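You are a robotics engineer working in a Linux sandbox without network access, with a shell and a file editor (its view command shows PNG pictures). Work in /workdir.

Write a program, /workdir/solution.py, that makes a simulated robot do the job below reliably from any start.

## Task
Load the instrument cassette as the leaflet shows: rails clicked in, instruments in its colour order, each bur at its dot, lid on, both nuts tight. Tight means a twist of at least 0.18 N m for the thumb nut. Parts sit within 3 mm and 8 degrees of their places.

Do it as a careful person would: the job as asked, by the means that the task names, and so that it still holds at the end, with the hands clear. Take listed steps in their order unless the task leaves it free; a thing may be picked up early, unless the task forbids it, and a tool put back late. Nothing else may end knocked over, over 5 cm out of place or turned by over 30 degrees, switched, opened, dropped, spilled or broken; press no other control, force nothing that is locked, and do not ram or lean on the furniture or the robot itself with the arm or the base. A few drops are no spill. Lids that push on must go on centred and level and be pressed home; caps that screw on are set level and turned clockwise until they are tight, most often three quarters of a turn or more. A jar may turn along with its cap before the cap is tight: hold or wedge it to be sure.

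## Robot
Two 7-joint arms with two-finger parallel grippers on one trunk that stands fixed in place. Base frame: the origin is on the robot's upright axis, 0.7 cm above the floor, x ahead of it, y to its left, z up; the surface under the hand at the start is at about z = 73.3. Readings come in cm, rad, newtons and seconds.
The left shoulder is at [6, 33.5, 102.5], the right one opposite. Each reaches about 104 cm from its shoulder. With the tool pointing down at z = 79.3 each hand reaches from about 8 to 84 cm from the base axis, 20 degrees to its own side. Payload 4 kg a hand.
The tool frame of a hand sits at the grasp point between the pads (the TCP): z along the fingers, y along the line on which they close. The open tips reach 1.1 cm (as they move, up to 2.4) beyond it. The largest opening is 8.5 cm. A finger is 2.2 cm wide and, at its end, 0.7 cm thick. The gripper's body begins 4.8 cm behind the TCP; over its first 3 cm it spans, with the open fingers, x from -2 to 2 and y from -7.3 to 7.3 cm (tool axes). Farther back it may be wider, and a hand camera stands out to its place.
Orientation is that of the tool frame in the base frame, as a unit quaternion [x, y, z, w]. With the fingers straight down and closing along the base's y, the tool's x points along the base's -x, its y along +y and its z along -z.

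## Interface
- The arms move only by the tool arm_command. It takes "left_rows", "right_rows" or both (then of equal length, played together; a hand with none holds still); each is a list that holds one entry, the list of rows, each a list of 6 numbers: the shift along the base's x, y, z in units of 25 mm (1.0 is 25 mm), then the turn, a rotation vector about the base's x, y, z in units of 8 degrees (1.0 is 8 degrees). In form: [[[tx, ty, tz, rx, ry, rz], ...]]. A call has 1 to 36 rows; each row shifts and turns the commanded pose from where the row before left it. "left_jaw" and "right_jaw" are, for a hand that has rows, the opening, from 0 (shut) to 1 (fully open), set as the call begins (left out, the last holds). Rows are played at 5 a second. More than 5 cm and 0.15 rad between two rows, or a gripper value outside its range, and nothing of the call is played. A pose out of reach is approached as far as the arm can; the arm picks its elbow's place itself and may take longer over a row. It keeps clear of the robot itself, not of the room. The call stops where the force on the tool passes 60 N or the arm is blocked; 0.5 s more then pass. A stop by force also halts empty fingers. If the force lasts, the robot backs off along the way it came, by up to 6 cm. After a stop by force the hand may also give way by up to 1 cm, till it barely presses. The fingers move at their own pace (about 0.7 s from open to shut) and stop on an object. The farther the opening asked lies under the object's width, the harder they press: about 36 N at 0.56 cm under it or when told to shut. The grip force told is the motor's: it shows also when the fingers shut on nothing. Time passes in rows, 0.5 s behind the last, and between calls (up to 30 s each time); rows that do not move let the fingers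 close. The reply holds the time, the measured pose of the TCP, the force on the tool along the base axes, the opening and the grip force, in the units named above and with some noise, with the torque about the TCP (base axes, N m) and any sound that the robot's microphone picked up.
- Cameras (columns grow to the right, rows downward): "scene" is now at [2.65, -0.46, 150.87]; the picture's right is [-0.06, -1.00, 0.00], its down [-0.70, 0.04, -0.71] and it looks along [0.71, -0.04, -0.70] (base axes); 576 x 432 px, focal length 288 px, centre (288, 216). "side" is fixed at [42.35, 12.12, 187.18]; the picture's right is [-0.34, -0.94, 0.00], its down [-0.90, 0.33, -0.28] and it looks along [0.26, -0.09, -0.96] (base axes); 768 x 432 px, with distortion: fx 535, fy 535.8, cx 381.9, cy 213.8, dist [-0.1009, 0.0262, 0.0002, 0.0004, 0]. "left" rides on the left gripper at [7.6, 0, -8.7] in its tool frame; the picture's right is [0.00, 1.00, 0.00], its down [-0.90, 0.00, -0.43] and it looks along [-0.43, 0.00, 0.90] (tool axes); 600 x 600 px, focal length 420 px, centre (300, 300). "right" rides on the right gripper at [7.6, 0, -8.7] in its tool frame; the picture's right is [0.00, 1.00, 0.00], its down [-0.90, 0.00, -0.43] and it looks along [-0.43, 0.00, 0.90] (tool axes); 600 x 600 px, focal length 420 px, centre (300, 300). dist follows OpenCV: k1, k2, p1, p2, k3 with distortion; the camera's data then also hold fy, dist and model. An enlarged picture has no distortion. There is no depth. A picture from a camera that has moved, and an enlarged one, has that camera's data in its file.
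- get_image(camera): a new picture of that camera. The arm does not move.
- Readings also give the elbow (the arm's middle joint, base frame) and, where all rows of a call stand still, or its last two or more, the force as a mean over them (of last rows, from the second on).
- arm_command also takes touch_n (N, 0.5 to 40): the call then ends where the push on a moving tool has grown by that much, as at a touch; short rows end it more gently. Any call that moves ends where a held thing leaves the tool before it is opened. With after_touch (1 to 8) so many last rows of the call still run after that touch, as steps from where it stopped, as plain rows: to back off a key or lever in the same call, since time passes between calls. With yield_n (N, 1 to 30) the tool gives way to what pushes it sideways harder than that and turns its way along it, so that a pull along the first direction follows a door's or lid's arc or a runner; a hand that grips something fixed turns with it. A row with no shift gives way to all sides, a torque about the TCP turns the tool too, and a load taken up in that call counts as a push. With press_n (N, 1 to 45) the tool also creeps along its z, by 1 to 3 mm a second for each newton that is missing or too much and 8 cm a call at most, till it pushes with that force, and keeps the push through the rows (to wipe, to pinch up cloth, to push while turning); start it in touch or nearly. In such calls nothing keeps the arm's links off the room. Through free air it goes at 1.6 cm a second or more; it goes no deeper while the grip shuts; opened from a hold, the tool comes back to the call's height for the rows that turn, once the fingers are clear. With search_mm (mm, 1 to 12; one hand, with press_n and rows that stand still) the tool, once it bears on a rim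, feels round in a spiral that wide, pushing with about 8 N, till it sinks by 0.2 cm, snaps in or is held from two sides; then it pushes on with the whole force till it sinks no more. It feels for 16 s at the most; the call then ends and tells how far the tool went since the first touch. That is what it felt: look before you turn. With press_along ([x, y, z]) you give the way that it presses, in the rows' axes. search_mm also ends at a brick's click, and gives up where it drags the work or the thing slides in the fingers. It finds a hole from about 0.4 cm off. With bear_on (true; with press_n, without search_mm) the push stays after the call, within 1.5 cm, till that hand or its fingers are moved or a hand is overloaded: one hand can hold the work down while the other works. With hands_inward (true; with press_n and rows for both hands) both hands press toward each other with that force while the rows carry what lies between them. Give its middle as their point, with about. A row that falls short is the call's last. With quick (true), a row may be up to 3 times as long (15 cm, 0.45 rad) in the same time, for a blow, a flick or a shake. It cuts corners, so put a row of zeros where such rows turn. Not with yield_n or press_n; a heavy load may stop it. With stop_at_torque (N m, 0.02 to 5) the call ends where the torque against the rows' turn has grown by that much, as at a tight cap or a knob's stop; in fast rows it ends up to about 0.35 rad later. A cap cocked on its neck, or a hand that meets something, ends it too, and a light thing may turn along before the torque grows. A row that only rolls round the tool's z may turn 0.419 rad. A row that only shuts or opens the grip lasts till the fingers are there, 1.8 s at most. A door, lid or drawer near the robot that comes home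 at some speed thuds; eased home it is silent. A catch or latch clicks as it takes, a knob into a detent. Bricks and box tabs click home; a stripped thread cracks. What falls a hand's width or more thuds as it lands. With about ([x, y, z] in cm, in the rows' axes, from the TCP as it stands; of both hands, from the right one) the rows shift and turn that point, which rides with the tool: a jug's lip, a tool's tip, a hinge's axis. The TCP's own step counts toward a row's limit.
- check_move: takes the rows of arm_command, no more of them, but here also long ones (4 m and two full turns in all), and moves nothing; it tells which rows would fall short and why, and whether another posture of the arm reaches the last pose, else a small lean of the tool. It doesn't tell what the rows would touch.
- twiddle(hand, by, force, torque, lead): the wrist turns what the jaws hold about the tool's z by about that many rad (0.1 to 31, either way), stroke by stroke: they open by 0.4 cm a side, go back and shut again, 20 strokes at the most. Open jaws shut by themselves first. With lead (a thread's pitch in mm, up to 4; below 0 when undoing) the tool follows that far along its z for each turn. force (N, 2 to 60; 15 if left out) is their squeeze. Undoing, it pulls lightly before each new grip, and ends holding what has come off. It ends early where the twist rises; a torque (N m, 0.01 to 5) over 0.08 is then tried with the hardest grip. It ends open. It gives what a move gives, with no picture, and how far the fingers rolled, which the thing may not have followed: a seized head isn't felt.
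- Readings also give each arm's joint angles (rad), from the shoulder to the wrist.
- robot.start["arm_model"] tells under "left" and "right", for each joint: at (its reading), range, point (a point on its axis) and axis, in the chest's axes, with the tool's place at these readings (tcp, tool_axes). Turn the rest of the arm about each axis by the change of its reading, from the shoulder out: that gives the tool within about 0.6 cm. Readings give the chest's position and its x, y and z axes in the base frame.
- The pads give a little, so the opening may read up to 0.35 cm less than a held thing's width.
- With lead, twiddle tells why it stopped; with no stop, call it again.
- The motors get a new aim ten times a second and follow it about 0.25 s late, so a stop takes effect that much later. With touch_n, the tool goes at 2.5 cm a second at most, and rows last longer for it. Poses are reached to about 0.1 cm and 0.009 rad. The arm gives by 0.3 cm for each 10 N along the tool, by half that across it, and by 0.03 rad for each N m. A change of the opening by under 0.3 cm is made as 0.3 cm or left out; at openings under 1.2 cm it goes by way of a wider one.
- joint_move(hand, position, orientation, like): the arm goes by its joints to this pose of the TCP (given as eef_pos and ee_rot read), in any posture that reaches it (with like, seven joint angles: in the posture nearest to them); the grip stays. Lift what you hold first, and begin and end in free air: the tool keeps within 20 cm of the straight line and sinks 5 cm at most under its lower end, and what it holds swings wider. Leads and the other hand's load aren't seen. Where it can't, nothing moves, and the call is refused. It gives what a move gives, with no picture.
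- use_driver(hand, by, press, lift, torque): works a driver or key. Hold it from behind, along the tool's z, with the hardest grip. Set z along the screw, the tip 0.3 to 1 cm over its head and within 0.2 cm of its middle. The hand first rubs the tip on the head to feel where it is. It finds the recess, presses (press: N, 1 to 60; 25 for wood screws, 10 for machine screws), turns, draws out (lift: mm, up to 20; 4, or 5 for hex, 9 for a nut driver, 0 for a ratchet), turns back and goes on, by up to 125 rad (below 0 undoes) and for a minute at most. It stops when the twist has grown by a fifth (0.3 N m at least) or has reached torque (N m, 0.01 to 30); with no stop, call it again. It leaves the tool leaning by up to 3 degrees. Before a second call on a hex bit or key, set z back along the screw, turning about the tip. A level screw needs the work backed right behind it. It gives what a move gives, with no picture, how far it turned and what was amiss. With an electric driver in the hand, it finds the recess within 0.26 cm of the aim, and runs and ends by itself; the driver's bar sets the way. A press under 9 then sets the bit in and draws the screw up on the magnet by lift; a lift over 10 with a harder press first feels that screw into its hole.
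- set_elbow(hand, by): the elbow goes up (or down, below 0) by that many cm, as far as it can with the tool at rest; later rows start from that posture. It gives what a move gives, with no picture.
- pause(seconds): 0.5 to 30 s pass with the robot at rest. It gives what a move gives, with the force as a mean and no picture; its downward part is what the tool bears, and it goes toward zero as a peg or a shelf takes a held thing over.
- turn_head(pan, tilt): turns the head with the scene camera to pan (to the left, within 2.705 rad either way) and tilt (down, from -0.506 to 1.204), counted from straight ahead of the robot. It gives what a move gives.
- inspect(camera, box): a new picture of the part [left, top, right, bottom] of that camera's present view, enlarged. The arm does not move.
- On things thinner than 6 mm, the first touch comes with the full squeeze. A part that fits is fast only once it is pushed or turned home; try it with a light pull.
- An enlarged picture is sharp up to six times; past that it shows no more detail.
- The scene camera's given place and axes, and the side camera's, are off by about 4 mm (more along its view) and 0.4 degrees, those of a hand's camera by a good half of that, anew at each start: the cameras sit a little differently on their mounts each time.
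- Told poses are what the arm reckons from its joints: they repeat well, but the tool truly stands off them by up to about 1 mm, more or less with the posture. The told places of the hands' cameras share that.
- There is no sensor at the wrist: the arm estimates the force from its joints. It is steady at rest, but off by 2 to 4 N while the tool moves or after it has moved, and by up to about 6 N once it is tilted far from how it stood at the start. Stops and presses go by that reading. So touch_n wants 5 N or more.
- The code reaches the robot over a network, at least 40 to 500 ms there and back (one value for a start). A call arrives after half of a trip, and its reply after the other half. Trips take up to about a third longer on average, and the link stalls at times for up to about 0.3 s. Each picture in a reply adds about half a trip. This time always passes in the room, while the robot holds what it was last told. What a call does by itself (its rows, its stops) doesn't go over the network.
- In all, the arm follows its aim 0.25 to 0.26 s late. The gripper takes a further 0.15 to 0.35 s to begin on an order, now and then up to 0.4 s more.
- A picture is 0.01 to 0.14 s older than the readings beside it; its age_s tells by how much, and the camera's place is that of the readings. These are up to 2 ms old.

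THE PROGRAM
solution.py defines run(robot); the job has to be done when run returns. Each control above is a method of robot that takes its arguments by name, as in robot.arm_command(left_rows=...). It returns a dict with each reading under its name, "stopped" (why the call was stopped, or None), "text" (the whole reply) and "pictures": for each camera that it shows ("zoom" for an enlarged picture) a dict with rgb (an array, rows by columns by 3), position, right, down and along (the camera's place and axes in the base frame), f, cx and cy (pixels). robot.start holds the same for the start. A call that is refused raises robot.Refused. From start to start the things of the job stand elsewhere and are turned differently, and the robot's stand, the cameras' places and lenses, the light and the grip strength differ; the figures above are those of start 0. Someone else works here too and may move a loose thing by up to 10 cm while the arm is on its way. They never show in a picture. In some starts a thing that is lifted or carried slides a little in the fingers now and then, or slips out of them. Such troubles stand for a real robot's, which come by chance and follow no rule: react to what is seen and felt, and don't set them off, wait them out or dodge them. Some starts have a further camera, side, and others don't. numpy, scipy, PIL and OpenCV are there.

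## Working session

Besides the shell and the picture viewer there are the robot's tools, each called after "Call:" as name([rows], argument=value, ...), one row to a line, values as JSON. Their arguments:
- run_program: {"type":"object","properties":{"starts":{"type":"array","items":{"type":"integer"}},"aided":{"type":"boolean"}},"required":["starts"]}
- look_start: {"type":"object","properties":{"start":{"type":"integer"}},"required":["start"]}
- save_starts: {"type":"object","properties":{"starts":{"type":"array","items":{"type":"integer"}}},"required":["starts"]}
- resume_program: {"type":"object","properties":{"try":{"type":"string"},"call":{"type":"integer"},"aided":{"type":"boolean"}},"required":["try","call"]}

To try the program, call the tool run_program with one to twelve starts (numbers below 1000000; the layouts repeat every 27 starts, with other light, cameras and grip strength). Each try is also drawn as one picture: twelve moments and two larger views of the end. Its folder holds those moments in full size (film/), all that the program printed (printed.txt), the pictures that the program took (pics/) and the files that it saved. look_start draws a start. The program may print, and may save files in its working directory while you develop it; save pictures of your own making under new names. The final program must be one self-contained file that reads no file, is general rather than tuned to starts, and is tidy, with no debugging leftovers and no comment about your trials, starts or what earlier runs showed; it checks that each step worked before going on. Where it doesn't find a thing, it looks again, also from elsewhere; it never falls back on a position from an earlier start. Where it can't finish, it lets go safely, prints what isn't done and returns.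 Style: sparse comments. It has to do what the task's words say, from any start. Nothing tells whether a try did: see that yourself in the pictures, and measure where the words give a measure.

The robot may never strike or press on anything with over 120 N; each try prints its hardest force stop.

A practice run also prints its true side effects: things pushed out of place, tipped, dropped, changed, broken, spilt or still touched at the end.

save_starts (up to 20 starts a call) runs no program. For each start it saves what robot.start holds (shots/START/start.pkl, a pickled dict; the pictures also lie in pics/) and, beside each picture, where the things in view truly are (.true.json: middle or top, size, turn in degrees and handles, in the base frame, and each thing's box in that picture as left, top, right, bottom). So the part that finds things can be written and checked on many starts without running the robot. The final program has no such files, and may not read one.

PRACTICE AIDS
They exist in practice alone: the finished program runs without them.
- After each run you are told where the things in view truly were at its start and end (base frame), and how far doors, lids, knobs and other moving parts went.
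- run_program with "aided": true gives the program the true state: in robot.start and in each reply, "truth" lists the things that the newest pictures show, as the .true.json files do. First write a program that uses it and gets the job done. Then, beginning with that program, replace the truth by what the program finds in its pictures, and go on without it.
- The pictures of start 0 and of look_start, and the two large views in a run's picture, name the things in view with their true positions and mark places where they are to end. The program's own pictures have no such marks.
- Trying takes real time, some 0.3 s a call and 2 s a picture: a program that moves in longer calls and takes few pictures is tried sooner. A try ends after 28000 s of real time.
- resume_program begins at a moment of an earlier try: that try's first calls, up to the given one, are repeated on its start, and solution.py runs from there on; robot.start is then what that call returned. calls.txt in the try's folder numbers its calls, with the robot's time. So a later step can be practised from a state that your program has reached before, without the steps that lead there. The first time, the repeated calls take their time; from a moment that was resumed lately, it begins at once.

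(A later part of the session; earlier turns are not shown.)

```bash
cd /workdir; cat src/c_vision.py; cat src/b_shapes.py
```

```text
# ---------------------------------------------------------------- vision

# Bounds of hue, saturation and value, once the table top has been scaled to white.
COLOURS = {
    'teal': (170, 196, .35, 1, .1, 2), 'blue': (208, 232, .3, 1, .15, 2), 'green': (95, 130, .22, 1, .15, 2),
    'purple': (255, 295, .18, 1, .2, 2), 'red': (-8, 7, .42, 1, .3, 2), 'orange': (19, 30, .57, 1, .55, 2),
    'yellow': (43, 56, .48, 1, .45, 2), 'gold': (37, 50, .55, 1, .35, 2), 'pink': (322, 352, .22, .6, .4, 2),
    'brown': (6, 19, .38, .75, .2, .9), 'wood': (24, 40, .2, .65, .25, 2), 'black': (-99, 459, 0, .4, 0, .38),
    'grey': (-99, 459, 0, .3, .4, 1), 'white': (-99, 459, 0, .16, .8, 2), 'steel': (-99, 459, 0, .3, .15, 2),
    'any': (-99, 459, 0, 1, 0, 2), 'mark': (-99, 459, 0, 1, 0, 2),
}
RANDOM = np.random.default_rng(0)


def likeness(rgb, colour, shaded=False):
    """How much each pixel looks like the colour, from 0 to 1."""
    low, high = np.float32(COLOURS[colour]).reshape(3, 2).T
    low[2] *= not shaded
    off = cv2.cvtColor(rgb, cv2.COLOR_RGB2HSV) - (low + high) / 2
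    off[..., 0] = (off[..., 0] + 180) % 360 - 180
    return np.clip(1 + ((high - low) / 2 - abs(off)) / np.float32([4, .08, .12]), 0, 1).min(-1) * (rgb[..., 0] > 0)


def table_colour(picture):
    pixels = picture['rgb'][::4, ::4].reshape(-1, 3).astype(float)
    return np.median(pixels[(np.ptp(pixels, axis=1) < .2 * pixels.max(1)) & (pixels.max(1) > 90)], axis=0)


class View:
    """A picture with its camera, and the shapes that may stand in the way."""

    def __init__(self, picture, white, blockers=()):
        axes = np.transpose([picture[key] for key in ('right', 'down', 'along')])
        self.pose = frame(Rotation.from_matrix(axes), picture['position'])
        self.focal, self.centre = picture['f'], np.array([picture['cx'], picture['cy']]) - .5
        self.rgb = cv2.GaussianBlur(np.float32((picture['rgb'] + 1.) / white), (0, 0), .8)
        self.rgb /= np.clip(np.percentile(self.rgb[::8, ::8].max(2), 65), .7, 1.3)
        self.blockers = list(blockers)

    @property
    def eye(self):
        return self.pose[:3, 3]

    def project(self, points):
        local = apply(inv(self.pose), points)
        return self.focal * local[..., :2] / np.maximum(local[..., 2:], .1) + self.centre

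    def scale(self, point):
        """Pixels per cm at that point."""
        return self.focal / norm(point - self.eye)

    def sample(self, pixels, image=None):
        return cv2.remap(self.rgb if image is None else image, np.float32(pixels), None, cv2.INTER_LINEAR)

    def shows(self, points, blockers=()):
        pixels = self.project(points)
        shown = ((pixels > 5) & (pixels < np.array(self.rgb.shape[1::-1]) - 6)).all(1)
        for shape, pose in [*self.blockers, *blockers]:
            shown &= ~shape.hides(pose, self.eye, points)
        return shown

    def without(self, things):
        """A copy in which the hands and these shapes are blacked out."""
        view = copy.copy(self)
        view.rgb = self.rgb.copy()
        for shape, pose in [*self.blockers, *things]:
            for _, corners in shape.pieces:
                if apply(inv(self.pose) @ pose, corners)[:, 2].min() > 3:
                    cv2.fillConvexPoly(view.rgb, cv2.convexHull(np.int32(self.project(apply(pose, corners)))), 0)
        return view

    def moved(self, motion):
        view = copy.copy(self)
        view.pose, view.blockers = motion @ self.pose, [(shape, motion @ pose) for shape, pose in self.blockers]
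        return view

    def flatten(self, plane, reach, scale):
        """The picture laid on the plane: rows run along its x, columns along its y, from -reach on."""
        steps = np.array([[0, 1 / scale, -reach], [1 / scale, 0, -reach], [0, 0, 0], [0, 0, 1]])
        lens = np.array([[self.focal, 0, self.centre[0], 0], [0, self.focal, self.centre[1], 0], [0, 0, 1, 0]])
        return cv2.warpPerspective(self.rgb, lens @ inv(self.pose) @ plane @ steps, (int(2 * reach * scale),) * 2,
                                   flags=cv2.WARP_INVERSE_MAP | cv2.INTER_LINEAR)

    def footprint(self, height):
        """The level frame at which the camera looks, and about how far around it the picture goes."""
        ray = self.pose[:3, :3] @ [*(np.array(self.rgb.shape[1::-1]) / 2 - self.centre) / self.focal, 1]
        depth = (height - self.eye[2]) / ray[2]
        return shift(*self.eye + depth * ray), .62 * depth * self.rgb.shape[1] / self.focal

    def outline(self, shape, pose, blockers):
        """Visible points on the shape's outline, with their outward normals and colours."""
        body = np.zeros(self.rgb.shape[:2], np.uint8)
        spacing = max(3, shape.radius * self.scale(pose[:3, 3]) / 40)
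        parts = []
        for colour, corners in shape.pieces:
            if colour:
                corners = apply(pose, corners)
                pixels = self.project(corners)
                ring = cv2.convexHull(np.float32(pixels), returnPoints=False)[:, 0]
                cv2.fillConvexPoly(body, np.int32(pixels[ring].round()), 1)
                ring = np.r_[ring, ring[0]]
                steps = np.diff(pixels[ring], axis=0)
                run = np.r_[0, np.cumsum(norm(steps, axis=1))]
                ticks = np.arange(0, .999 * run[-1], max(spacing, run[-1] / 500))
                parts.append((np.transpose([np.interp(ticks, run, c) for c in corners[ring].T]),
                              unit(steps[np.searchsorted(run, ticks, 'right') - 1])[:, ::-1] * (1, -1),
                              [colour] * len(ticks)))
        points, normals, colours = map(np.concatenate, zip(*parts))
        free = (self.sample([self.project(points) + 2.5 * normals], body)[0] == 0) | (colours == 'mark')
        keep = free & self.shows(points, blockers)
        return points[keep], normals[keep], colours[keep]

    def tint(self, point, radius):
        """The median colour around a point."""
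        around = np.transpose(every(*[np.linspace(-.7, .7, 7) * radius * self.scale(point)] * 2))
        return np.median(self.sample([self.project([point]) + around]), axis=1, keepdims=True)

    def edges(self, points, normals, colours, span):
        """Along each normal: edges with the colour on their inside, and the same less if it goes on outside."""
        lines = self.project(points)[:, None] + np.arange(-span, span + 1)[:, None] * normals[:, None]
        aside = 1.5 * normals[:, None, ::-1] * (1, -1)
        left, right = self.sample(lines + aside), self.sample(lines - aside)
        rgb = (left + right + self.sample(lines)) / 3
        across, along = norm(np.gradient(rgb, axis=1), axis=2), norm(left - right, axis=2) / 3
        strength = np.maximum(across - .7 * along - .004, 0) / (across + .02)
        strength *= across >= ndimage.maximum_filter1d(across, 3)
        like = np.zeros_like(strength)
        for colour in set(colours):
            own = colours == colour
            like[own] = likeness(rgb[own], 'steel' if colour in ('grey', 'white') else colour, shaded=True)
        strength *= .1 + .9 * np.maximum(np.roll(like, 2, 1), np.roll(like, 5, 1))
        return strength, strength * (1 - .6 * np.roll(like, -3, 1))


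def fit(shape, pose, views, spread, axes=None, blockers=()):
    """The pose near this one whose outline lies best on the views' edges, and the share of it that does.

    spread holds the likely shifts along, and turns about, the axes of a frame (the shape's own if none).
    """
    axes = pose @ shift(*shape.middle) if axes is None else axes
    spread, best, share = np.array(spread, float), np.zeros(6), 0

    def motion(step):
        return axes @ nudge(step * spread) @ inv(axes)

    for width in (1, .3, .08):
        moves = [motion(best + .01 * step) @ inv(motion(best)) for step in np.eye(6)]
        seen = [(view, *view.outline(shape, motion(best) @ pose, blockers)) for view in views]
        seen = [entry for entry in seen if len(entry[1]) > 5]
        if not seen:
            return pose, 0
        slopes = np.float32(np.hstack([
            [((view.project(apply(move, points)) - view.project(points)) * normals).sum(1) * 100 for move in moves]
            for view, points, normals, _ in seen]))
        sway = norm(slopes, axis=0) * width
        span = int(min(3 * sway.max(), 150)) + 10
        found, merit = map(np.vstack, zip(*(view.edges(*outline, span) for view, *outline in seen)))
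        merit[:, :6] = merit[:, -6:] = 0
        starts = np.int32(np.arange(len(merit)) * merit.shape[1])

        def look_up(table, steps):
            return table.take(starts + np.clip(np.float32(steps) @ slopes + span + .5, 0, 2 * span).astype(np.int32))

        cloud = np.vstack([np.zeros(6), RANDOM.normal(size=(int(600 + 2400 * width), 6)) * width])
        for generation in range(7):
            blur = int(max(3, .5 * np.median(sway) * .7 ** generation)) | 1
            table = ndimage.uniform_filter1d(ndimage.maximum_filter1d(merit, blur), blur)
            score = look_up(table, cloud).mean(1) - .003 * ((best + cloud) ** 2).sum(1)
            elite = cloud[np.argsort(-score)[:50]]
            a, b, c = elite[RANDOM.integers(50, size=(3, 450))]
            cloud = np.vstack([elite, a + (b - c) * RANDOM.uniform(.1, .7, (450, 1))])
        best = best + elite[0]
        slack = int(max(1.5, .04 * seen[0][0].scale(pose[:3, 3])) + .5)
        share = np.minimum(look_up(ndimage.maximum_filter1d(found, 2 * slack + 1), elite[:1]) / .3, 1).mean()
    return motion(best) @ pose, share


def find_dots(view, plane, reach):
    """Round dark dots on the plane, as points in space."""
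    scale = 20
    grey = cv2.GaussianBlur(np.log(view.flatten(plane, reach, scale).mean(2) + .05), (0, 0), .09 * scale)
    gx, gy = np.gradient(grey)
    (xx, xy), yy = np.gradient(gx), np.gradient(gy, axis=1)
    mean, skew = (xx + yy) / 2, np.hypot((xx - yy) / 2, xy)
    i, j = np.nonzero((mean == ndimage.maximum_filter(mean, 9)) & (mean > .01) & (skew < .25 * mean))
    places = np.c_[i - gx[i, j] / xx[i, j], j - gy[i, j] / yy[i, j]] / scale - reach
    return apply(plane, np.c_[places, 0 * i])


def fit_grid(view, pose, height, reach=13):
    """The pose of a thing that bears the dot grid at that height, or None.

    Of the ways in which the grid covers the dots equally well, the one nearest to the given pose is taken.
    """
    plane = pose @ shift(0, 0, height)
    dots = find_dots(view, plane, reach)
    places = apply(inv(plane), dots) @ [1, 1j, 0]
    pairs = cKDTree(dots).query_pairs(1.2 * DOT_PITCH, output_type='ndarray')
    links = places[pairs[:, 0]] - places[pairs[:, 1]]
    if len(links) < 25:
        return None
    way = np.exp(1j * np.angle((links ** 4).sum()) / 4)
    even = (abs(np.angle((links / way) ** 4)) < .5) & (abs(abs(links) / np.median(abs(links)) - 1) < .1)
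    dots = dots[np.unique(pairs[even])]
    if len(dots) < 25:
        return None
    pixels = view.project(dots)
    dots = view.eye + (dots - view.eye) * DOT_PITCH / abs(links[even]).mean()
    crowd = cKDTree(dots).query_ball_point(dots, 2.5, return_length=True)
    seed = dots[np.argmax(crowd - norm(dots - plane[:3, 3], axis=1))]
    start = lattice = shift(*seed - plane[:3, 3]) @ plane @ turn('z', np.angle(way, deg=True))
    for radius, slack in ((2.5, .2), (5, .2), (9, .15), (22, .12), (22, .05)):
        eye, local = apply(inv(lattice), [view.eye]), apply(inv(lattice), dots)
        local = eye + (local - eye) * eye[:, 2:] / (eye - local)[:, 2:]
        cells = np.round(local / DOT_PITCH)
        used = (norm(local - cells * DOT_PITCH, axis=1) < slack) & (norm(local, axis=1) < radius)

        def errors(step):
            seen = view.project(apply(start @ nudge(step), cells[used] * DOT_PITCH))
            return np.r_[(seen - pixels[used]).ravel(), step * (.1, .1, .5, .5, .5, .1)]

        lattice = start @ nudge(least_squares(errors, np.zeros(6), loss='soft_l1', f_scale=.3).x)
    if used.sum() < 25:
        return None
    quarter, i, j = every((0, 90, 180, 270), np.arange(-12.5, 13), np.arange(-12.5, 13))
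    options = lattice @ shift(i * DOT_PITCH, j * DOT_PITCH, -height) @ turn('z', quarter)
    halves = np.where(quarter[:, None] % 180, DOT_COUNT[::-1], DOT_COUNT) / 2
    covered = (abs(cells[used, None, :2] - np.c_[i, j]) < halves).all(2).sum(0)
    distance, angle = apart(options, pose)
    return options[np.argmax(covered - np.minimum(2 * distance, 1.5) - .3 * distance - .05 * angle)]


def spot_patches(view, shape, height):
    """Level frames on the patches that have about the shape's colour and size, x along their length."""
    scale, colour = 8, shape.pieces[0][0]
    size = np.ptp(np.vstack([points for c, points in shape.pieces if c == colour]), axis=0).max()
    plane, reach = view.footprint(height)
    mask = np.uint8(likeness(view.flatten(plane, reach, scale), colour) > .5)
    mask = cv2.morphologyEx(cv2.medianBlur(mask, 3), cv2.MORPH_OPEN, np.ones((3, 3)))
    spots = []
    for contour in cv2.findContours(mask, cv2.RETR_EXTERNAL, cv2.CHAIN_APPROX_SIMPLE)[0]:
        (y, x), sides, angle = cv2.minAreaRect(contour)
        length, width = max(sides) / scale, min(sides) / scale
        if .65 * size < length < size + 3 and .5 < width < 4.5:
            yaw = (90 if sides[0] > sides[1] else 0) - angle
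            spots.append(plane @ shift(x / scale - reach, y / scale - reach, 0) @ turn('z', yaw))
    return spots


def spot_burs(view, shape, height):
    """Level frames on what looks most like this bur lying down, x from its shank to its head."""
    scale, colour, radius = 16, shape.pieces[0][0], shape.halves[0, 0] - .03
    plane, reach = view.footprint(height)
    spots = []
    for yaw in np.arange(0, 180, 7.5):
        turned = plane @ turn('z', yaw)
        flat = view.flatten(turned, reach, scale)
        along, across = (np.sqrt(cv2.transform(cv2.Sobel(flat, -1, *order, scale=1 / 8) ** 2, np.ones((1, 3))))
                         for order in ((0, 1), (1, 0)))
        sides = cv2.blur(cv2.dilate(np.maximum(across - along - .004, 0) / (across + .03), np.ones((1, 3))), (1, 17))
        ends = cv2.blur(cv2.dilate(np.maximum(along - .4 * across - .004, 0) / (along + .03), np.ones((5, 1))), (5, 1))
        body = cv2.blur(likeness(flat, colour), (9, 15))

        def at(image, x, y):
            return np.roll(image, (-round(x * scale), -round(y * scale)), (0, 1))

        for way in (1, -1):
            score = at(body, .9 * way, 0) ** 3 * (1 - .7 * at(sides, -2.6 * way, 0))
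            for side in (1, -1):
                shank = at(sides, -.4 * way, .15 * side) * at(sides, -1.1 * way, .15 * side)
                head = at(ends, .2 * way, .3 * side) * at(ends, 1.65 * way, .15 * side)
                score *= at(sides, .9 * way, radius * side) * np.sqrt((shank + .01) * (head + .02))
            for _ in range(3):
                i, j = np.unravel_index(score.argmax(), score.shape)
                spots.append((score[i, j], turned @ shift(i / scale - reach, j / scale - reach, 0)
                              @ turn('z', 90 - 90 * way)))
                score[max(i - scale, 0):i + scale, max(j - scale, 0):j + scale] = 0
    least, best = max(.0002, .1 * max(score for score, _ in spots)), []
    for score, spot in sorted(spots, key=lambda entry: -entry[0]):
        if score > least and len(best) < 8 and all(np.greater(apart(spot, other), (1, 60)).any() for other in best):
            best.append(spot)
    return best


# ---------------------------------------------------------------- the hand and the parts

FULL_OPENING = 8.5


def fingertip(opening):
    """How far the fingertips reach beyond the TCP."""
    return np.sqrt(5.75 ** 2 - (opening / 2 - .57) ** 2) - 3.35


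def gripper(opening):
    half, tip = opening / 2, fingertip(opening)
    finger = [box(1.1, (half, half + .7), (tip - 3.8, tip)),
              box(.7, (half, half + 1.35), (tip - 3.8, tip - .9)),
              box(1.5, (half, half + 2.2), (tip - 5, tip - 3.3)),
              box(2, (half, half + 3.6), (tip - 6.5, tip - 4.1)),
              box(2, (0, max(half + 3.2, 6.2)), (-9.5, tip - 6))]
    body = [box(3.8, 3.8, (-20, -6.4)), box((3, 10), 1.4, (-11.5, -8.3)), box((-5.5, 0), 2, (-12.5, -8)),
            box((0, 8.5), 4.6, (-16.5, -13.4)), box(5, 5, (-36, -14))]
    return Shape(*(('black', piece) for piece in finger + [piece * (1, -1, 1) for piece in finger] + body))


def pads(opening):
    """The finger pads as the hand's camera sees them, with rounded tips."""
    arc, tip = np.linspace(0, np.pi / 2, 5), fingertip(opening) + .12
    profile = [*zip(.68 + .4 * np.cos(arc), tip - .4 + .4 * np.sin(arc)), (1.08, tip - 3.75)]
    pad = np.array([(side * x, opening / 2 + y, z) for x, z in profile for side in (1, -1) for y in (.02, .69)])
    return Shape(('any', pad), ('any', pad * (1, -1, 1)))


def bur(colour, *head):
    return Shape((colour, lathe(*head)), ('any', lathe((0, .08), (.06, .135), (1.9, .135), sides=12)))


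def instrument(colour):
    along_x = turn('y', 90)
    return Shape((colour, apply(along_x, lathe((-5.5, .35), (-4.8, .5), (4.8, .5), (5.5, .35)))),
                 (None, box(8.6, .35, .15)))


def tooth(x0, x1):
    return np.vstack([box((x0, x1), .6, (.65, 1.55)), box((x0 + .18, x1 - .18), .6, (1.55, 1.8))])


def prism(corners, z):
    return np.array([(x, y, height) for x, y in corners for height in z])


def walls(x, y, z, thick):
    return [(None, piece * (side, side, 1)) for side in (1, -1)
            for piece in (box((x - thick, x), y, z), box(x, (y - thick, y), z))]


NOTCH_PITCH, HOLE_PITCH, DOT_PITCH, DOT_COUNT = 2.25, 2.1, .8, np.array([18, 22])
FLOOR, RIM, STUD_TOP, LID_TOP = .5, 1.7, 3.6, 3.4
RAIL_X, RAIL_Y, BLOCK_X, BLOCK_Y, STUD_Y = -1.69, 4, 5.8, -.4, 12.1
THREAD_PITCH, TIGHT = 1, .18                      # of the nuts, in mm and N m

CASSETTE_RIM = Shape(*walls(8, 9.6, (0, RIM), .3),
                     *((None, box(1.2, (9.6 * side, 13.3 * side), (0, RIM))) for side in (1, -1)),
                     *((None, box(.3, .3, (RIM, STUD_TOP)) + (0, STUD_Y * side, 0)) for side in (1, -1)))
CASSETTE = Shape((None, box(8, 9.6, (0, FLOOR))), (None, box(1.4, 7, (0, .8)) + (BLOCK_X, BLOCK_Y, 0)),
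                 *((None, box(6, .9, (0, .8)) + (RAIL_X, y, 0)) for y in (RAIL_Y, -RAIL_Y)), *CASSETTE_RIM.pieces)
LID = Shape(('teal', box(.7, 2.5, (LID_TOP, 5.1))), (None, box(8, 9.6, (0, LID_TOP))), (None, box(1.2, 13.3, (0, .3))))
RAIL = Shape(('teal', np.vstack([box(5.7, .6, (.15, .65)), box(5.55, .45, (0, .15))])),
             *(('teal', tooth(max(x - .6, -5.7), min(x + .6, 5.7))) for x in np.arange(-2.5, 3) * NOTCH_PITCH))
BLOCK_HOLES = 5.65 - HOLE_PITCH * np.arange(6)
BLOCK = Shape(('blue', prism([(6.7, 1.1), (6.7, -1.1), (-6.7, -1.1), (-6.7, .3), (-5.9, 1.1)], (0, 1.5))),
              *(('mark', lathe((1.5, .26)) + (x, .75, 0)) for x in BLOCK_HOLES))
NUT = Shape(('blue', lathe((2.8, 1.26), (4, 1.26))), ('any', lathe((0, .65), (2.8, .65))), ('mark', lathe((4, .35))))
LEAFLET = Shape(('any', box((0, .1), 21, (0, 29.8))))
PLAIN_BOARD = Shape(('wood', box(13.4, 13.5, (0, .8))))
TOOL_BOARD = Shape(*PLAIN_BOARD.pieces, ('mark', box((10.28, 12.5), 12.65, (.8, 2))),
                   *((None, box((-12.4, 6.4), (y - .45, y + .45), (.8, 1.5))) for y in (-.5, 7.5)),
                   *((None, box(.25, .45, (1.5, 2.5)) + (x + side, y, 0))
                     for x, side, y in zip(*every(range(-11, 6, 4), (-.8, .8), (-.5, 7.5)))))
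RACK_HOLES = shift(11.38, np.arange(-10.5, 11, 4.2), .8)
BURS = {
    'grey': bur('grey', (1.93, .28), (2.13, .5), (2.95, .45), (3.45, .22), (3.51, .1)),
    'gold': bur('gold', (1.92, .25), (2.07, .5), (3.38, .5), (3.56, .33)),
    'white': bur('white', (1.86, .22), (2.22, .41), (2.95, .52), (3.31, .45), (3.48, .2)),
    'brown': bur('brown', (1.84, .45), (1.93, .65), (3.13, .65), (3.43, .48), (3.58, .18)),
    'pink': bur('pink', (1.87, .38), (1.97, .55), (3.12, .55), (3.41, .39), (3.47, .2)),
    'black': bur('black', (1.89, .35), (1.99, .5), (2.78, .5), (3.33, .3), (3.54, .1)),
}
```

```bash
cd /workdir; cat tmp/rv.py; cat tmp/lg.sh; cat exp/full.py; cat exp/dev.py | head -120
```

```text
# helpers on a run's recorded fits:  R=Run('011_start1'); R.view(id); R.show([fit numbers]); R.truth(call)
import sys,pickle,glob,os,json,time
sys.path.insert(0,'/workdir/tmp')
from dv import load,mont,stack
for f in sorted(glob.glob('/workdir/src/[a-z]_*.py')): exec(open(f).read())
np.set_printoptions(precision=2, suppress=True, linewidth=200)
import warnings; warnings.filterwarnings('ignore', 'Gimbal')
def vec(T): return None if T is None else np.r_[T[:3,3],Rotation.from_matrix(T[:3,:3]).as_euler('xyz',degrees=True)].round(2)
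def draw(view,items,blockers=(),crop=None,zoom=.6,dot=1):
    im=np.uint8(np.clip(view.rgb*180,0,255))[:,:,::-1].copy()
    for (shape,pose),col in zip(items,[(0,0,255),(0,255,0),(255,0,0)]*20):
        X,n,c=view.outline(shape,pose,blockers)
        for u in view.project(X): cv2.circle(im,tuple(np.int32(u.round())),dot,col,-1)
    if crop:
        shape,pose=items[0]; u=view.project(apply(pose,shape.points)); c=(u.max(0)+u.min(0))/2; r=min(np.ptp(u,axis=0).max()*zoom+10,max(im.shape)/2)
        im=cv2.resize(cv2.getRectSubPix(im,(int(2*r),)*2,tuple(map(float,c))),(crop,crop),interpolation=cv2.INTER_AREA)
    return im
NAMES={'grey bur':'tapered bur','gold bur':'diamond bur','white bur':'ceramic bur','brown bur':'coarse sanding bur','pink bur':'fine sanding bur','black bur':'polishing bur','lid':'cassette lid','bur block':'bur block','red instrument':'blunt probe','yellow instrument':'small curette','green instrument':'groove file','purple instrument':'edge lifter','orange instrument':'packing spatula'}
def unpack(bl): return [(Shape(*p),T) for p,T in bl]
class Run:
    def __init__(s,name):
        s.dir=f'/workdir/runs/{name}'; s.L=pickle.load(open(s.dir+'/log.pkl','rb')); s.F=pickle.load(open(s.dir+'/fits.pkl','rb'))
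        s.calls=[l for l in s.L if l[1] in('inspect','get_image')]
        fs=sorted(glob.glob(s.dir+'/pics/*.png'),key=lambda f:int(os.path.basename(f).split('_')[0]))
        s.files=fs[len(fs)-len(s.calls):]
        s.meta={}
        for f in s.F:
            for v in f['views']: s.meta.setdefault(v['id'],v)
    def view(s,i):
        m=i if isinstance(i,dict) else s.meta.get(i)
        if m is None:
            cam=s.calls[i][2]['camera']; j=min((j for j in s.meta if s.calls[j][2]['camera']==cam and j>4),key=lambda j:j)
            js=[j for j in s.meta if s.calls[j][2]['camera']==cam]; j=js[min(3,len(js)-1)]
            v0=View(load(s.files[j]),s.meta[j]['white']); v=View(load(s.files[i]),s.meta[j]['white'])
            v.pose=v.pose@inv(v0.pose)@s.meta[j]['pose']; st=s.calls[i][4]
            v.blockers=[(gripper(st[h+'_gripper_width']),frame(Rotation.from_quat(st[h+'_ee_rot']),st[h+'_eef_pos'])) for h in('left','right')]
            return v
        v=View(load(s.files[m['id']]),m['white'],unpack(m['blockers'])); v.pose=m['pose']; return v
    def args(s,n):
        f=s.F[n]; return dict(shape=Shape(*f['shape']),pose=f['pose'],views=[s.view(v) for v in f['views']],spread=f['spread'],axes=f['axes'],blockers=unpack(f['blockers']))
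    def ims(s,n,size=400,zoom=.6,start=True):
        a=s.args(n); return [draw(v,[(a['shape'],s.F[n]['out'][0])]+[(a['shape'],a['pose'])]*start,a['blockers'],size,zoom) for v in a['views']]
    def raw(s,i,size=400): return cv2.resize(cv2.imread(s.files[i]),(size,size),interpolation=cv2.INTER_AREA)
    def truth(s,call=10**9):
        T={}
        for l in s.L:
            if l[0]>call: break
            N={}
            if l[1] in('inspect','get_image'):
                for x in l[4].get('truth') or []: N.setdefault(x['name'],[]).append(x)
            T.update(N)
        return T
#!/bin/sh
# tmp/lg.sh run from to [width] [lines]: compact log
grep -v '~fit' runs/$1/out.txt | awk -v a="#$2 " -v n=$2 -v m=$3 'match($0,/^ *#[0-9]+ /){k=substr($0,index($0,"#")+1)+0; if(k>=n)p=1; if(k>m)exit} p{print}' | sed 's/  */ /g; s/the force on the tool changed by as much.*/TOUCH/; s/; the commanded pose.*//; s/stopped in row/STOP/; s/ *$//' | grep -v 'views_of\|free_hands' | uniq | cut -c1-${4:-170} | head -${5:-70}

_persist = Job.persist
def persist(s, what, step, *a):
    try: _persist(s, what, step, *a)
    except Setback:
        if 'bur' not in what.split()[-1]: raise
        s.free_hands(); s.cell.burs.remove(a[0]); print('SKIPPED', what); a[0].pose = s.cell.cassette.pose @ a[0].seat
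Job.persist = persist
_search = Cell.search; SEARCHED = []
def search(s, part, near):
    if SEARCHED.count(part) >= 1: raise Setback('no second search')
    try: _search(s, part, near)
    except Setback: SEARCHED.append(part); raise
Cell.search = search


import pickle, time, traceback, functools
OUT = open('out.txt', 'w'); LOG = []; FITS = []; TRUTH = {}; DEPTH = [0]; NPIC = [0]
np.set_printoptions(precision=2, suppress=True, linewidth=200)
def say(*a): print(' ' * DEPTH[0], *a, file=OUT, flush=True)
def vec(T): return None if T is None else ' '.join(f'{x:.2f}' for x in T[:3, 3]) + ' |' + ' '.join(f'{x:.1f}' for x in Rotation.from_matrix(T[:3, :3]).as_euler('xyz', degrees=True))
import warnings; warnings.filterwarnings('ignore', 'Gimbal')
def short(a):
    if isinstance(a, np.ndarray) and a.shape == (4, 4): return '<' + vec(a) + '>'
    if isinstance(a, Plan): return f"Plan({a.arm.name} c{a.cost:.1f} w{a.grasp['width']:.1f} g<{vec(a.grasp['pose'])}> t<{vec(a.tool)}> to<{vec(a.goal @ a.grasp['pose'])}>)"
    if hasattr(a, 'name'): return a.name
    if isinstance(a, View): return f'V{a.id}'
    if isinstance(a, (list, tuple)): return '[' + ','.join(map(short, a[:4])) + ']'
    if isinstance(a, (float, np.floating)): return f'{a:.2f}'
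    return str(a)[:50].replace('\n', '')
def rel(c, h):
    a = c.arms[h == 'right']
    if a.held is None or a.held.seat is None: return ''
    X = inv(c.cassette.pose @ a.held.seat) @ a.tool @ a.grip
    return 'rel ' + vec(X) if norm(X[:3, 3]) < 5 else ''
_call = Cell.call
def call(s, name, **k):
    t = time.time(); r = _call(s, name, **k)
    T = {}
    for x in r.get('truth') or []: T.setdefault(x['name'], []).append(x)
    TRUTH.update(T)
    LOG.append((len(LOG) + 1, name, k, '', {a: b for a, b in s.readings.items() if a not in ('pictures', 'arm_model')}, time.time() - t))
    if name in ('inspect', 'get_image'): NPIC[0] += 1
    else:
        h = k.get('hand') or ('left' if 'left_rows' in k else 'right')
        ex = [l for l in r['text'].split('\n') if not l.startswith(('left_', 'right_', 'time', 'chest', 'head pan', 'left joints', 'right joints')) and 'mean' not in l]
        say(f'  #{len(LOG)} {s.readings["time"]:.0f}s', h[0], *(f'{a.replace(h + "_", "")}={len(b[0]) if a.endswith("rows") else short(b)}' for a, b in k.items()), np.array(r.get(h + '_eef_pos')), 'F', np.array(r.get(h + '_contact_force')), 'w', r.get(h + '_gripper_width'), r.get(h + '_grip_force'), rel(s, h), *ex)
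    return r
Cell.call = call
_vi = View.__init__
def vi(s, picture, white, *a): _vi(s, picture, white, *a); s.id = NPIC[0] - 1; s.white = white
View.__init__ = vi
def pack(v): return dict(id=v.id, white=v.white, pose=v.pose, blockers=[(b.pieces, p) for b, p in v.blockers])
_fit = fit
def fit(shape, pose, views, spread, axes=None, blockers=()):
    r = _fit(shape, pose, views, spread, axes, blockers)
    FITS.append(dict(call=len(LOG), shape=shape.pieces, pose=pose, views=[pack(v) for v in views], spread=spread, axes=axes, blockers=[(b.pieces, p) for b, p in blockers], out=r))
    say(f'    ~fit{len(FITS) - 1}', shape.pieces[0][0], short(views), short(r))
    return r
_fg = fit_grid
def fit_grid(view, pose, height, **k):
    r = _fg(view, pose, height, **k)
    FITS.append(dict(call=len(LOG), grid=height, pose=pose, views=[pack(view)], k=k, out=r))
    say(f'  grid{len(FITS) - 1}', short(view), short(r), '' if r is None else 'd' + short(inv(pose) @ r))
    return r
def trace(cls, *names):
    for n in names:
        if not hasattr(cls, n): continue
        def w(f, n=n):
            @functools.wraps(f)
            def g(s, *a, **k):
                say('>', n, *(short(x) for x in a if hasattr(x, 'name'))); DEPTH[0] += 1; t = time.time()
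                try: r = f(s, *a, **k)
                except Setback as e: say('!! Setback', e); raise
                finally: DEPTH[0] -= 1
                if r is not None: say('<', n, short(r), f'{time.time() - t:.1f}s')
                return r
            return g
        setattr(cls, n, w(getattr(cls, n)))
NAMES={'grey bur':'tapered bur','gold bur':'diamond bur','white bur':'ceramic bur','brown bur':'coarse sanding bur','pink bur':'fine sanding bur','black bur':'polishing bur','lid':'cassette lid','bur block':'bur block','red instrument':'blunt probe','yellow instrument':'small curette','green instrument':'groove file','purple instrument':'edge lifter','orange instrument':'packing spatula'}
trace(Cell, 'survey', 'examine', 'read_leaflet', 'read_dots', 'post_watcher', 'search', 'survey_board')
trace(Planner, 'best', 'stroke')
trace(Cell, 'offset')
if 'Job' in globals(): trace(Job, *[n for n, f in vars(Job).items() if not n.startswith('_') and n not in ('persist', 'load_all', 'work') and type(f).__name__ == 'function'])
def dump():
    pickle.dump(LOG, open('log.pkl', 'wb')); pickle.dump(FITS, open('fits.pkl', 'wb'))
def guarded(f):
    def run(robot):
        try: f(robot)
        except Exception: say(traceback.format_exc()); print(traceback.format_exc()[-400:])
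        finally: dump()
    return run
```

```bash
cd /workdir; tmp/lg.sh 016_start13 325 410 190 110
```

```text
 #325 562s r rows=6 [44.28 -5.57 78.78] F [-0.7 0.2 -0.6] w 1.0 34.1
 > insert gold bur
 #327 567s r rows=19 [63.57 2.66 81.4 ] F [ 2. -0.2 1.1] w 1.0 33.7 rel -0.01 0.04 2.26 |-0.1 0.1 -29.9
 > measure_grip right
 #332 570s r rows=3 [63.53 2.6 81.03] F [2.2 0.3 0.6] w 1.0 33.7 rel -0.02 0.02 1.80 |0.3 -0.0 -30.1
 #333 572s r rows=3 [63.48 2.7 80.61] F [2.6 0. 0.9] w 1.0 34.1 rel 0.05 0.10 1.38 |0.3 -0.0 -30.1
 #334 574s r rows=7 [63.59 2.63 80. ] F [1.4 0.1 1.1] w 1.0 34.1 rel 0.00 -0.05 0.77 |-0.2 0.2 -30.1
 #335 575s r rows=4 [63.56 2.64 79.68] F [1.5 0.1 0.5] w 1.0 33.6 rel 0.01 -0.01 0.45 |-0.1 0.1 -30.0
 #336 577s r rows=3 jaw=0.16 [63.55 2.64 79.69] F [1.5 0.1 0.5] w 1.36 0.0
 #337 579s r rows=6 [63.54 2.59 81.63] F [ 1.3 -0.7 -1.6] w 1.36 0.1
 #338 581s r rows=5 [63.58 2.62 85.16] F [ 1.5 -1.5 -0.5] w 1.36 0.1
 > secure gold bur right
 > check gold bur right
 > offset gold bur
 < offset [0.08,-0.04,1.98] 0.0s
 < check -0.04 3.7s
 < secure True 3.7s
 < load True 48.1s
 > load white bur
 > examine white bur
 #343 586s r rows=14 jaw=1.00 [ 80.05 -36.24 87.25] F [ 1.1 -0.3 0.5] w 8.52 0.0
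 > offset white bur
 < offset [43.58,0.65,108.47] 0.0s
 #345 588s r rows=5 [ 72.04 -37.12 87.31] F [ 1.5 -0.9 -0.7] w 8.52 0.1
 > offset white bur
 < offset [43.68,0.75,99.62] 0.0s
 < examine True 6.7s
 > offset white bur
 < offset [43.76,-0.40,84.37] 0.0s
 > best
 > make_room white bur
 < make_room False 0.0s
 > stroke
 < stroke [right,<84.14 -35.64 77.91 |160.0 0.0 96.4>,<86.13 -35.41 77.91 |160.0 0.0 96.4>] 1.1s
 > roll right
 #347 595s r rows=17 jaw=0.00 [ 84.17 -35.64 78.94] F [0.7 0.5 0.6] w 0.0 27.0
 #348 597s r rows=8 [ 84.21 -35.63 77.9 ] F [-0.3 0.4 4. ] w 0.0 27.7
 #349 600s r rows=12 [ 86.33 -35.55 78.11] F [ 0.2 -1. 5.6] w 0.0 27.4
 #350 602s r rows=6 [ 86.15 -35.48 78.37] F [ 0.3 -1.1 -1.4] w 0.0 27.9
 #351 604s r rows=7 [ 86.18 -35.45 85.27] F [ 1.6 -1. -0.7] w 0.0 27.3
 < load False 23.6s
 > load white bur
 > examine white bur
 #352 608s r rows=12 jaw=1.00 [ 80.79 -39.09 87.06] F [0.8 0. 0. ] w 8.52 0.0
 > offset white bur
 < offset [43.76,-0.40,84.37] 0.0s
 #354 610s r rows=5 [ 72.73 -38.63 86.95] F [ 2.4 -0.3 0.7] w 8.52 0.1
 > offset white bur
 < offset [44.14,-0.17,82.55] 0.0s
 < examine True 6.7s
 > offset white bur
 < offset [44.14,-0.40,84.23] 0.0s
 > best
 > make_room white bur
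 < make_room False 0.0s
 > stroke
 < stroke [right,<85.79 -35.50 78.18 |160.0 0.0 84.4>,<83.80 -35.31 78.18 |160.0 0.0 84.4>] 1.3s
 > roll right
 #356 615s r rows=12 jaw=0.00 [ 85.78 -35.51 79.2 ] F [ 0.8 -0.5 1.3] w 0.0 19.6
 #357 618s r rows=8 [ 85.88 -35.51 78.16] F [-0.1 0.1 4.5] w 0.0 19.8
 #358 621s r rows=12 [ 83.78 -35.38 77.85] F [ 1. -0.3 0.5] w 0.0 19.8
 #359 623s r rows=6 [ 83.79 -35.29 78.64] F [ 0.6 -0.4 -0.2] w 0.0 20.2
 #360 625s r rows=7 [ 83.82 -35.29 85.24] F [ 0.5 -0.4 -0.2] w 0.0 20.1
 < load False 22.7s
 > load white bur
 > examine white bur
 #361 628s r rows=12 jaw=1.00 [ 80.96 -37.84 87.01] F [ 0.7 0.5 -0.2] w 8.52 0.1
 > offset white bur
 < offset [44.14,-0.40,84.23] 0.0s
 #363 631s r rows=5 [ 72.94 -37.74 86.97] F [1.4 0.6 0.7] w 8.52 0.1
 > offset white bur
 < offset [43.72,-0.14,80.82] 0.0s
 < examine True 6.6s
 > offset white bur
 < offset [43.73,-0.31,86.03] 0.0s
 > best
 < best Plan(right c8.6 w3.5 g<-2.17 0.00 1.79 |-90.0 0.0 -105.0> t<85.16 -36.63 77.41 |-175.9 -15.0 -0.6> to<43.47 -7.05 77.47 |180.0 0.0 -45.0>) 1.2s
 > take white bur
 #365 635s r rows=8 jaw=0.51 [ 85.18 -36.71 79.91] F [ 1.9 0.4 -0.8] w 4.32 0.0
 #367 638s r rows=5 jaw=0.51 [ 85.34 -36.67 78.93] F [ 1.7 -0.3 0.1] w 4.32 0.1
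 #368 640s r rows=7 touch_n=8 [ 85.4 -36.65 77.35] F [ 0.1 -0.4 3.8] w 4.32 0.3
 #369 642s r rows=4 jaw=0.00 [ 85.48 -36.67 78.2 ] F [-1. -0.2 9.7] w 0.0 24.5
 !! Setback the fingers did not close on the white bur
 #370 644s r rows=3 jaw=0.05 [ 85.5 -36.58 78.22] F [-0.1 0.3 1.5] w 0.36 0.0 STOP 3 (right hand): the held thing left the tool
 !! Setback STOP 3 (right hand): the held thing left the tool
 #371 645s r rows=3 jaw=0.09 [ 85.49 -36.55 78.21] F [ 0. 0. -1.2] w 0.8 0.1
 #372 648s r rows=7 [ 85.53 -36.57 85.42] F [ 1.4 -0.3 0.1] w 0.8 0.0
 #373 651s l rows=11 jaw=1.00 [55.79 8.92 94.19] F [ 2.1 -0.5 0.1] w 8.52 0.2
 grid408 V149 <58.63 3.27 74.72 |0.1 0.1 -22.8> d<-0.10 -0.09 0.00 |0.1 0.1 0.2>
 > load white bur
 > examine white bur
 #375 654s r rows=8 jaw=1.00 [ 80.65 -33.85 87.04] F [ 0.1 -0.8 1.2] w 8.48 0.1
 > offset white bur
 < offset [43.85,-0.31,86.03] 0.0s
 #377 656s r rows=5 [ 72.67 -34.44 87.06] F [ 0.6 -0.5 0.1] w 8.48 0.1
 > offset white bur
 < offset [44.94,-0.00,81.38] 0.0s
 < examine True 5.9s
 > offset white bur
 < offset [45.00,-0.50,82.16] 0.0s
 > best
 < best Plan(right c5.7 w1.0 g<-2.29 0.54 3.73 |180.0 -54.0 -15.0> t<85.02 -36.04 77.72 |163.3 26.9 84.1> to<62.55 0.51 79.64 |180.0 -54.0 37.2>) 1.2s
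 > post_watcher right white bur
 #379 661s l rows=10 jaw=1.00 [68.27 18.07 90.76] F [ 2.6 -1.5 -1. ] w 8.52 0.0
 > take white bur
 #380 666s r rows=20 jaw=0.41 [ 84.98 -36.03 80.25] F [-0.4 -0.9 -0.3] w 3.48 0.1
 #382 668s r rows=5 jaw=0.17 [ 85.04 -35.94 79.17] F [-0.8 -0.9 0.9] w 1.48 0.0
 #383 670s r rows=7 touch_n=8 [ 85.02 -35.92 77.64] F [-1.5 -0.3 3.5] w 1.48 0.1
 #384 672s r rows=3 jaw=0.00 [ 85.04 -35.81 77.67] F [-0.3 0.6 4.4] w 0.0 27.5
 !! Setback the fingers did not close on the white bur
```

```bash
cd /workdir; cat src/d_arm.py
```

```text
# ---------------------------------------------------------------- the arms

UPPER_ARM, FOREARM, HAND_LENGTH = 42.08, 31.43, 30.95
NEAREST, FARTHEST = 30, 72.8
CAMERA = shift(7.6, 0, -8.7) @ turn('y', -25.5) @ turn('z', 90)
ELBOW_ROOM = 13                                   # least distance between the two arms' centre lines
TRUNK_ROOM = 18                                   # how far elbow and wrist should stay from the robot's axis
STIFFNESS, TOUCH_LIMIT = 13, 40                   # N per cm pushed down, and the most N that a call can wait for
SCATTER = np.array([.05, .05, .05, .3, .3, .3])   # how far a move ends off its aim by mere chance
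STILL = [0.] * 6


class Camera:
    def __init__(self, cell, name, arm=None):
        self.cell, self.name, self.arm = cell, name, arm
        self.white = self.whole = None
        self.correction = np.eye(4)

    def look(self, target=None, size=None):
        """A view of everything, or an enlarged one of so many cm around the target."""
        if target is None:
            picture = self.cell.call('get_image', camera=self.name)['pictures'][self.name]
        else:
            whole = copy.copy(self.whole or self.look())
            if self.arm:
                whole.pose = self.arm.tool @ CAMERA
            full = np.array(whole.rgb.shape[1::-1])
            half = full / 2 * np.clip(size * whole.scale(target) / full[0], 1 / 6, .99)
            centre = np.clip(whole.project([target])[0], half, full - half)
            picture = self.cell.call('inspect', camera=self.name,
                                     box=np.r_[centre - half, centre + half].tolist())['pictures']['zoom']
        if self.white is None:
            self.white = table_colour(picture)
        view = View(picture, self.white, [arm.obstacles()[0] for arm in self.cell.arms])
        view.pose = view.pose @ self.correction
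        if target is None:
            self.whole = view
        return view


class Arm:
    """Kinematics and motion of one arm."""

    def __init__(self, cell, name):
        self.cell, self.name = cell, name
        self.side = 1 if name == 'left' else -1
        self.signs = np.array([-1, 1, 1, 1, 1, 1, 1] if name == 'left' else [1, 1, -1, 1, -1, 1, -1])
        self.shoulder = np.array([6, 33 * self.side, 0]) + cell.readings['chest position']
        self.home = shift(*self.shoulder + (32, 15 * self.side, -2)) @ turn('z', 25 * self.side) @ DOWN
        self.aim = self.tool
        self.held = self.grip = None
        self.shunned = []                         # goals with which the part in work has come to no good end
        self.camera = Camera(cell, name, self)

    def reading(self, key):
        return np.array(self.cell.readings[f'{self.name}_{key}'])

    @property
    def tool(self):
        return frame(Rotation.from_quat(self.reading('ee_rot')), self.reading('eef_pos'))

    @property
    def joints(self):
        return self.reading('joint angles') * self.signs

    @property
    def opening(self):
        return float(self.reading('gripper_width'))

    @property
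    def other(self):
        return next(arm for arm in self.cell.arms if arm is not self)

    def bodies(self):
        """The shapes that move with the tool, and their poses in its frame."""
        return [(gripper(self.opening), np.eye(4))] + ([(self.held.shape, self.grip)] if self.held else [])

    def wrist(self, poses):
        return poses[..., :3, 3] - HAND_LENGTH * poses[..., :3, 2] - self.shoulder

    def links(self, joints):
        pose = shift(*self.shoulder)
        for axis, angle, length in zip('zyzyzyz', np.degrees(joints).T, (0, UPPER_ARM, 0, FOREARM, 0, HAND_LENGTH, 0)):
            pose = pose @ turn(axis, angle) @ shift(0, 0, length)
            yield pose

    def forward(self, joints):
        return [*self.links(joints)][-1] @ turn('z', 180)

    def skeleton(self, joints):
        """Points along the arm's centre line."""
        ends = np.stack([link[..., :3, 3] for link in self.links(joints)], -2)[..., ::2, None, :]
        points = ends[..., :-1, :, :] + np.diff(ends, axis=-3) * np.linspace(.125, 1, 8)[:, None]
        return points.reshape(*joints.shape[:-1], -1, 3)

    def room(self, joints, others):
        """How near each of these postures comes to the other arm in any of its."""
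        return cKDTree(self.other.skeleton(others).reshape(-1, 3)).query(self.skeleton(joints))[0].min(-1)

    def posture(self, poses):
        """The easiest joint angles for each pose and their strain, infinite when out of reach."""
        swivel, flip = every(np.linspace(-.9, .9, 7), (1, -1))
        wrist = self.wrist(poses)[:, None]
        reach = norm(wrist, axis=-1)
        span, along = np.clip(reach, NEAREST, FARTHEST), unit(wrist)
        bend = np.arccos((span ** 2 - UPPER_ARM ** 2 - FOREARM ** 2) / (2 * UPPER_ARM * FOREARM))
        rise = np.arccos((span ** 2 + UPPER_ARM ** 2 - FOREARM ** 2) / (2 * span * UPPER_ARM))[..., None]
        above = unit(UP - along[..., 2:] * along)
        elbow = along * np.cos(rise) + np.sin(rise) * (
            np.cos(swivel)[:, None] * above + np.sin(swivel)[:, None] * np.cross(along, above))
        q = np.zeros(elbow.shape[:2] + (7,))
        q[..., 0], q[..., 1], q[..., 3] = np.arctan2(elbow[..., 1], elbow[..., 0]), np.arccos(elbow[..., 2]), bend

        def pair(i):
            return (turn('z', np.degrees(q[..., i])) @ turn('y', np.degrees(q[..., i + 1])))[..., :3, :3]

        upper = pair(0)
        forearm = ((along * span[..., None] - UPPER_ARM * elbow)[..., None, :] @ upper)[..., 0, :]
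        q[..., 2] = np.arctan2(forearm[..., 1], forearm[..., 0])
        rest = (upper @ pair(2)).swapaxes(-1, -2) @ (poses[:, None, :3, :3] * (-1, -1, 1))
        q[..., 4] = np.arctan2(flip * rest[..., 1, 2], flip * rest[..., 0, 2])
        q[..., 5] = flip * np.arccos(np.clip(rest[..., 2, 2], -1, 1))
        q[..., 6] = np.arctan2(flip * rest[..., 2, 1], -flip * rest[..., 2, 0])
        excess = np.maximum(0, abs(q) - (2.5, 1.9, 2.5, 2.2, 2.4, 1.65, 2.5))
        strain = swivel ** 2 + .2 * q[..., 2] ** 2 + .15 * q[..., 4] ** 2 + 25 * (excess ** 2).sum(-1)
        strain += 20 * np.maximum(0, .35 - q[..., 1]) ** 2 + .1 * np.maximum(0, reach - 70) ** 2
        for joint in (wrist, UPPER_ARM * elbow):
            strain += (np.maximum(0, TRUNK_ROOM - norm((self.shoulder + joint)[..., :2], axis=-1)) / 6) ** 2
        best = np.arange(len(q)), strain.argmin(1)
        strain = np.where((abs(reach - span)[:, 0] < .01) & (strain[best] < 3), strain[best], np.inf)
        for pose in self.shunned:
            distance, angle = apart(poses, pose)
            strain += 2 * np.exp(-(distance / 10) ** 2 - (angle / 25) ** 2)
        return q[best], strain

    def clearance(self, poses, obstacles, bodies=None):
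        gaps = np.full(len(poses), np.inf)
        for (shape, offset), obstacle in itertools.product(bodies or self.bodies(), obstacles):
            gaps = np.minimum(gaps, shape.gap(poses @ offset, *obstacle))
        return gaps

    def aloft(self, poses):
        """The poses lifted to where hand and load pass over everything on the table."""
        lowest = np.min([shape.lowest(poses @ offset) for shape, offset in self.bodies()], axis=0)
        poses = raised(poses, np.maximum(0, self.cell.travel_height - lowest))
        wrist = self.wrist(poses)
        level = np.sqrt(np.maximum(np.clip(norm(wrist, axis=1), NEAREST, FARTHEST + .4) ** 2 - wrist[:, 2] ** 2, 1))
        poses[:, :2, 3] += unit(wrist[:, :2]) * level[:, None] - wrist[:, :2]
        return poses

    def route(self, goal):
        """A path that is nearly straight in the joints and bends toward home where it must."""
        last, home = self.posture(np.array([goal, self.home]))[0]
        t = np.linspace(0, 1, 40)[:, None]
        for detour in (0, .3, .6, 1):
            joints = (1 - t) * self.joints + t * last
            joints += detour * 4 * t * (1 - t) * (home - joints)
            path = self.forward(joints)
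            for end, wanted, weight in ((0, self.aim, 1 - t), (-1, goal, t)):
                error = Rotation.from_matrix(wanted[:3, :3] @ path[end, :3, :3].T).as_rotvec()
                path[:, :3, :3] = Rotation.from_rotvec(weight * error).as_matrix() @ path[:, :3, :3]
                path[:, :3, 3] += weight * (wanted[:3, 3] - path[end, :3, 3])
            path = self.aloft(path)
            gaps = self.clearance(path, self.cell.tall_things() + self.other.obstacles())
            if gaps.min() >= min(2, gaps[0], gaps[-1]) - .3:
                break
        return np.array([*path, goal]), joints

    def obstacles(self):
        return [(shape, self.tool @ offset) for shape, offset in self.bodies()]

    def rows(self, path, pace):
        path = np.array([self.aim, *path])
        lengths, angles = apart(path[1:], path[:-1])
        clock = np.r_[0, np.cumsum(np.maximum(lengths / pace, angles / min(8, 2 + 4 * pace)) + 1e-6)]
        ticks = np.linspace(0, clock[-1], int(clock[-1]) + 2)
        turns = Slerp(clock, Rotation.from_matrix(path[:, :3, :3]))(ticks)
        places = np.transpose([np.interp(ticks, clock, path[:, i, 3]) for i in range(3)])
        return np.c_[np.diff(places, axis=0) / 2.5, (turns[1:] * turns[:-1].inv()).as_rotvec(degrees=True) / 8].tolist()

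    def command(self, rows, **options):
        """Plays the rows and tells whether a touch ended them."""
        for first in range(0, len(rows), 36):
            reply = self.cell.call('arm_command', **{f'{self.name}_rows': [rows[first:first + 36]]}, **options)
            if reply['stopped'] or 'out of reach' in reply['text']:
                self.aim = self.tool
                if 'as much as was asked' in (reply['stopped'] or ''):
                    return True
                raise Setback(reply['stopped'] or f'the {self.name} arm does not reach there')
        return False

    def push(self, *path, pace=.2, **options):
        """Aims along the path; the arm gives where it meets something."""
        rows, self.aim = self.rows(path, pace), path[-1]
        return self.command(rows + [STILL] * int(min(3, 1 + pace)), **options)

    def move(self, *path, pace=1.5, **options):
        """Goes through free air. What it misses by is made up for in the next move."""
        self.push(*path, pace=pace, **options)
        miss = inv(self.aim) @ self.tool
        miss = np.r_[miss[:3, 3], Rotation.from_matrix(miss[:3, :3]).as_rotvec(degrees=True)]
        self.aim = self.aim @ nudge(miss - np.clip(miss / 2, -SCATTER, SCATTER))
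        if norm(miss[:3]) > 1.5 or norm(miss[3:]) > 5:
            raise Setback(f'the {self.name} arm was held up')

    def press(self, force):
        """Pushes down till the force is reached, and eases off."""
        start = self.aim
        if force > TOUCH_LIMIT:
            self.push(raised(start, (TOUCH_LIMIT - force) / STIFFNESS))
        if not self.push(raised(start, -1.4 * force / STIFFNESS), pace=.25, touch_n=min(force, TOUCH_LIMIT)):
            self.push(start, pace=.8)

    def twiddle(self, radians):
        """Turns a nut clockwise along its thread; tells whether it came to a stop."""
        reply = self.cell.call('twiddle', hand=self.name, by=radians, lead=THREAD_PITCH, torque=1.4 * TIGHT, force=25)
        self.aim = self.tool
        return bool(reply['stopped'])

    def travel(self, goal, opening=None):
        path, joints = self.route(goal)
        self.cell.last_goal = self, goal
        if goal is not self.home and (self.clearance(path[10:], self.other.obstacles()).min() < 2
                                      or self.room(joints, self.other.joints).min() < ELBOW_ROOM):
            self.other.travel(self.other.home)
            path = self.route(goal)[0]
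        self.move(*path, pace=3 if self.held else 4.5, **self.jaw(opening))

    def jaw(self, opening):
        return {} if opening is None else {f'{self.name}_jaw': float(np.clip(opening / FULL_OPENING, 0, 1))}

    def set_opening(self, opening):
        self.command([STILL] * (3 + int(abs(opening - self.opening) / 2.5)), **self.jaw(opening))

    def rise(self):
        self.move(raised(self.aim, 1), self.aloft(raised(self.aim, 2)[None])[0])
```

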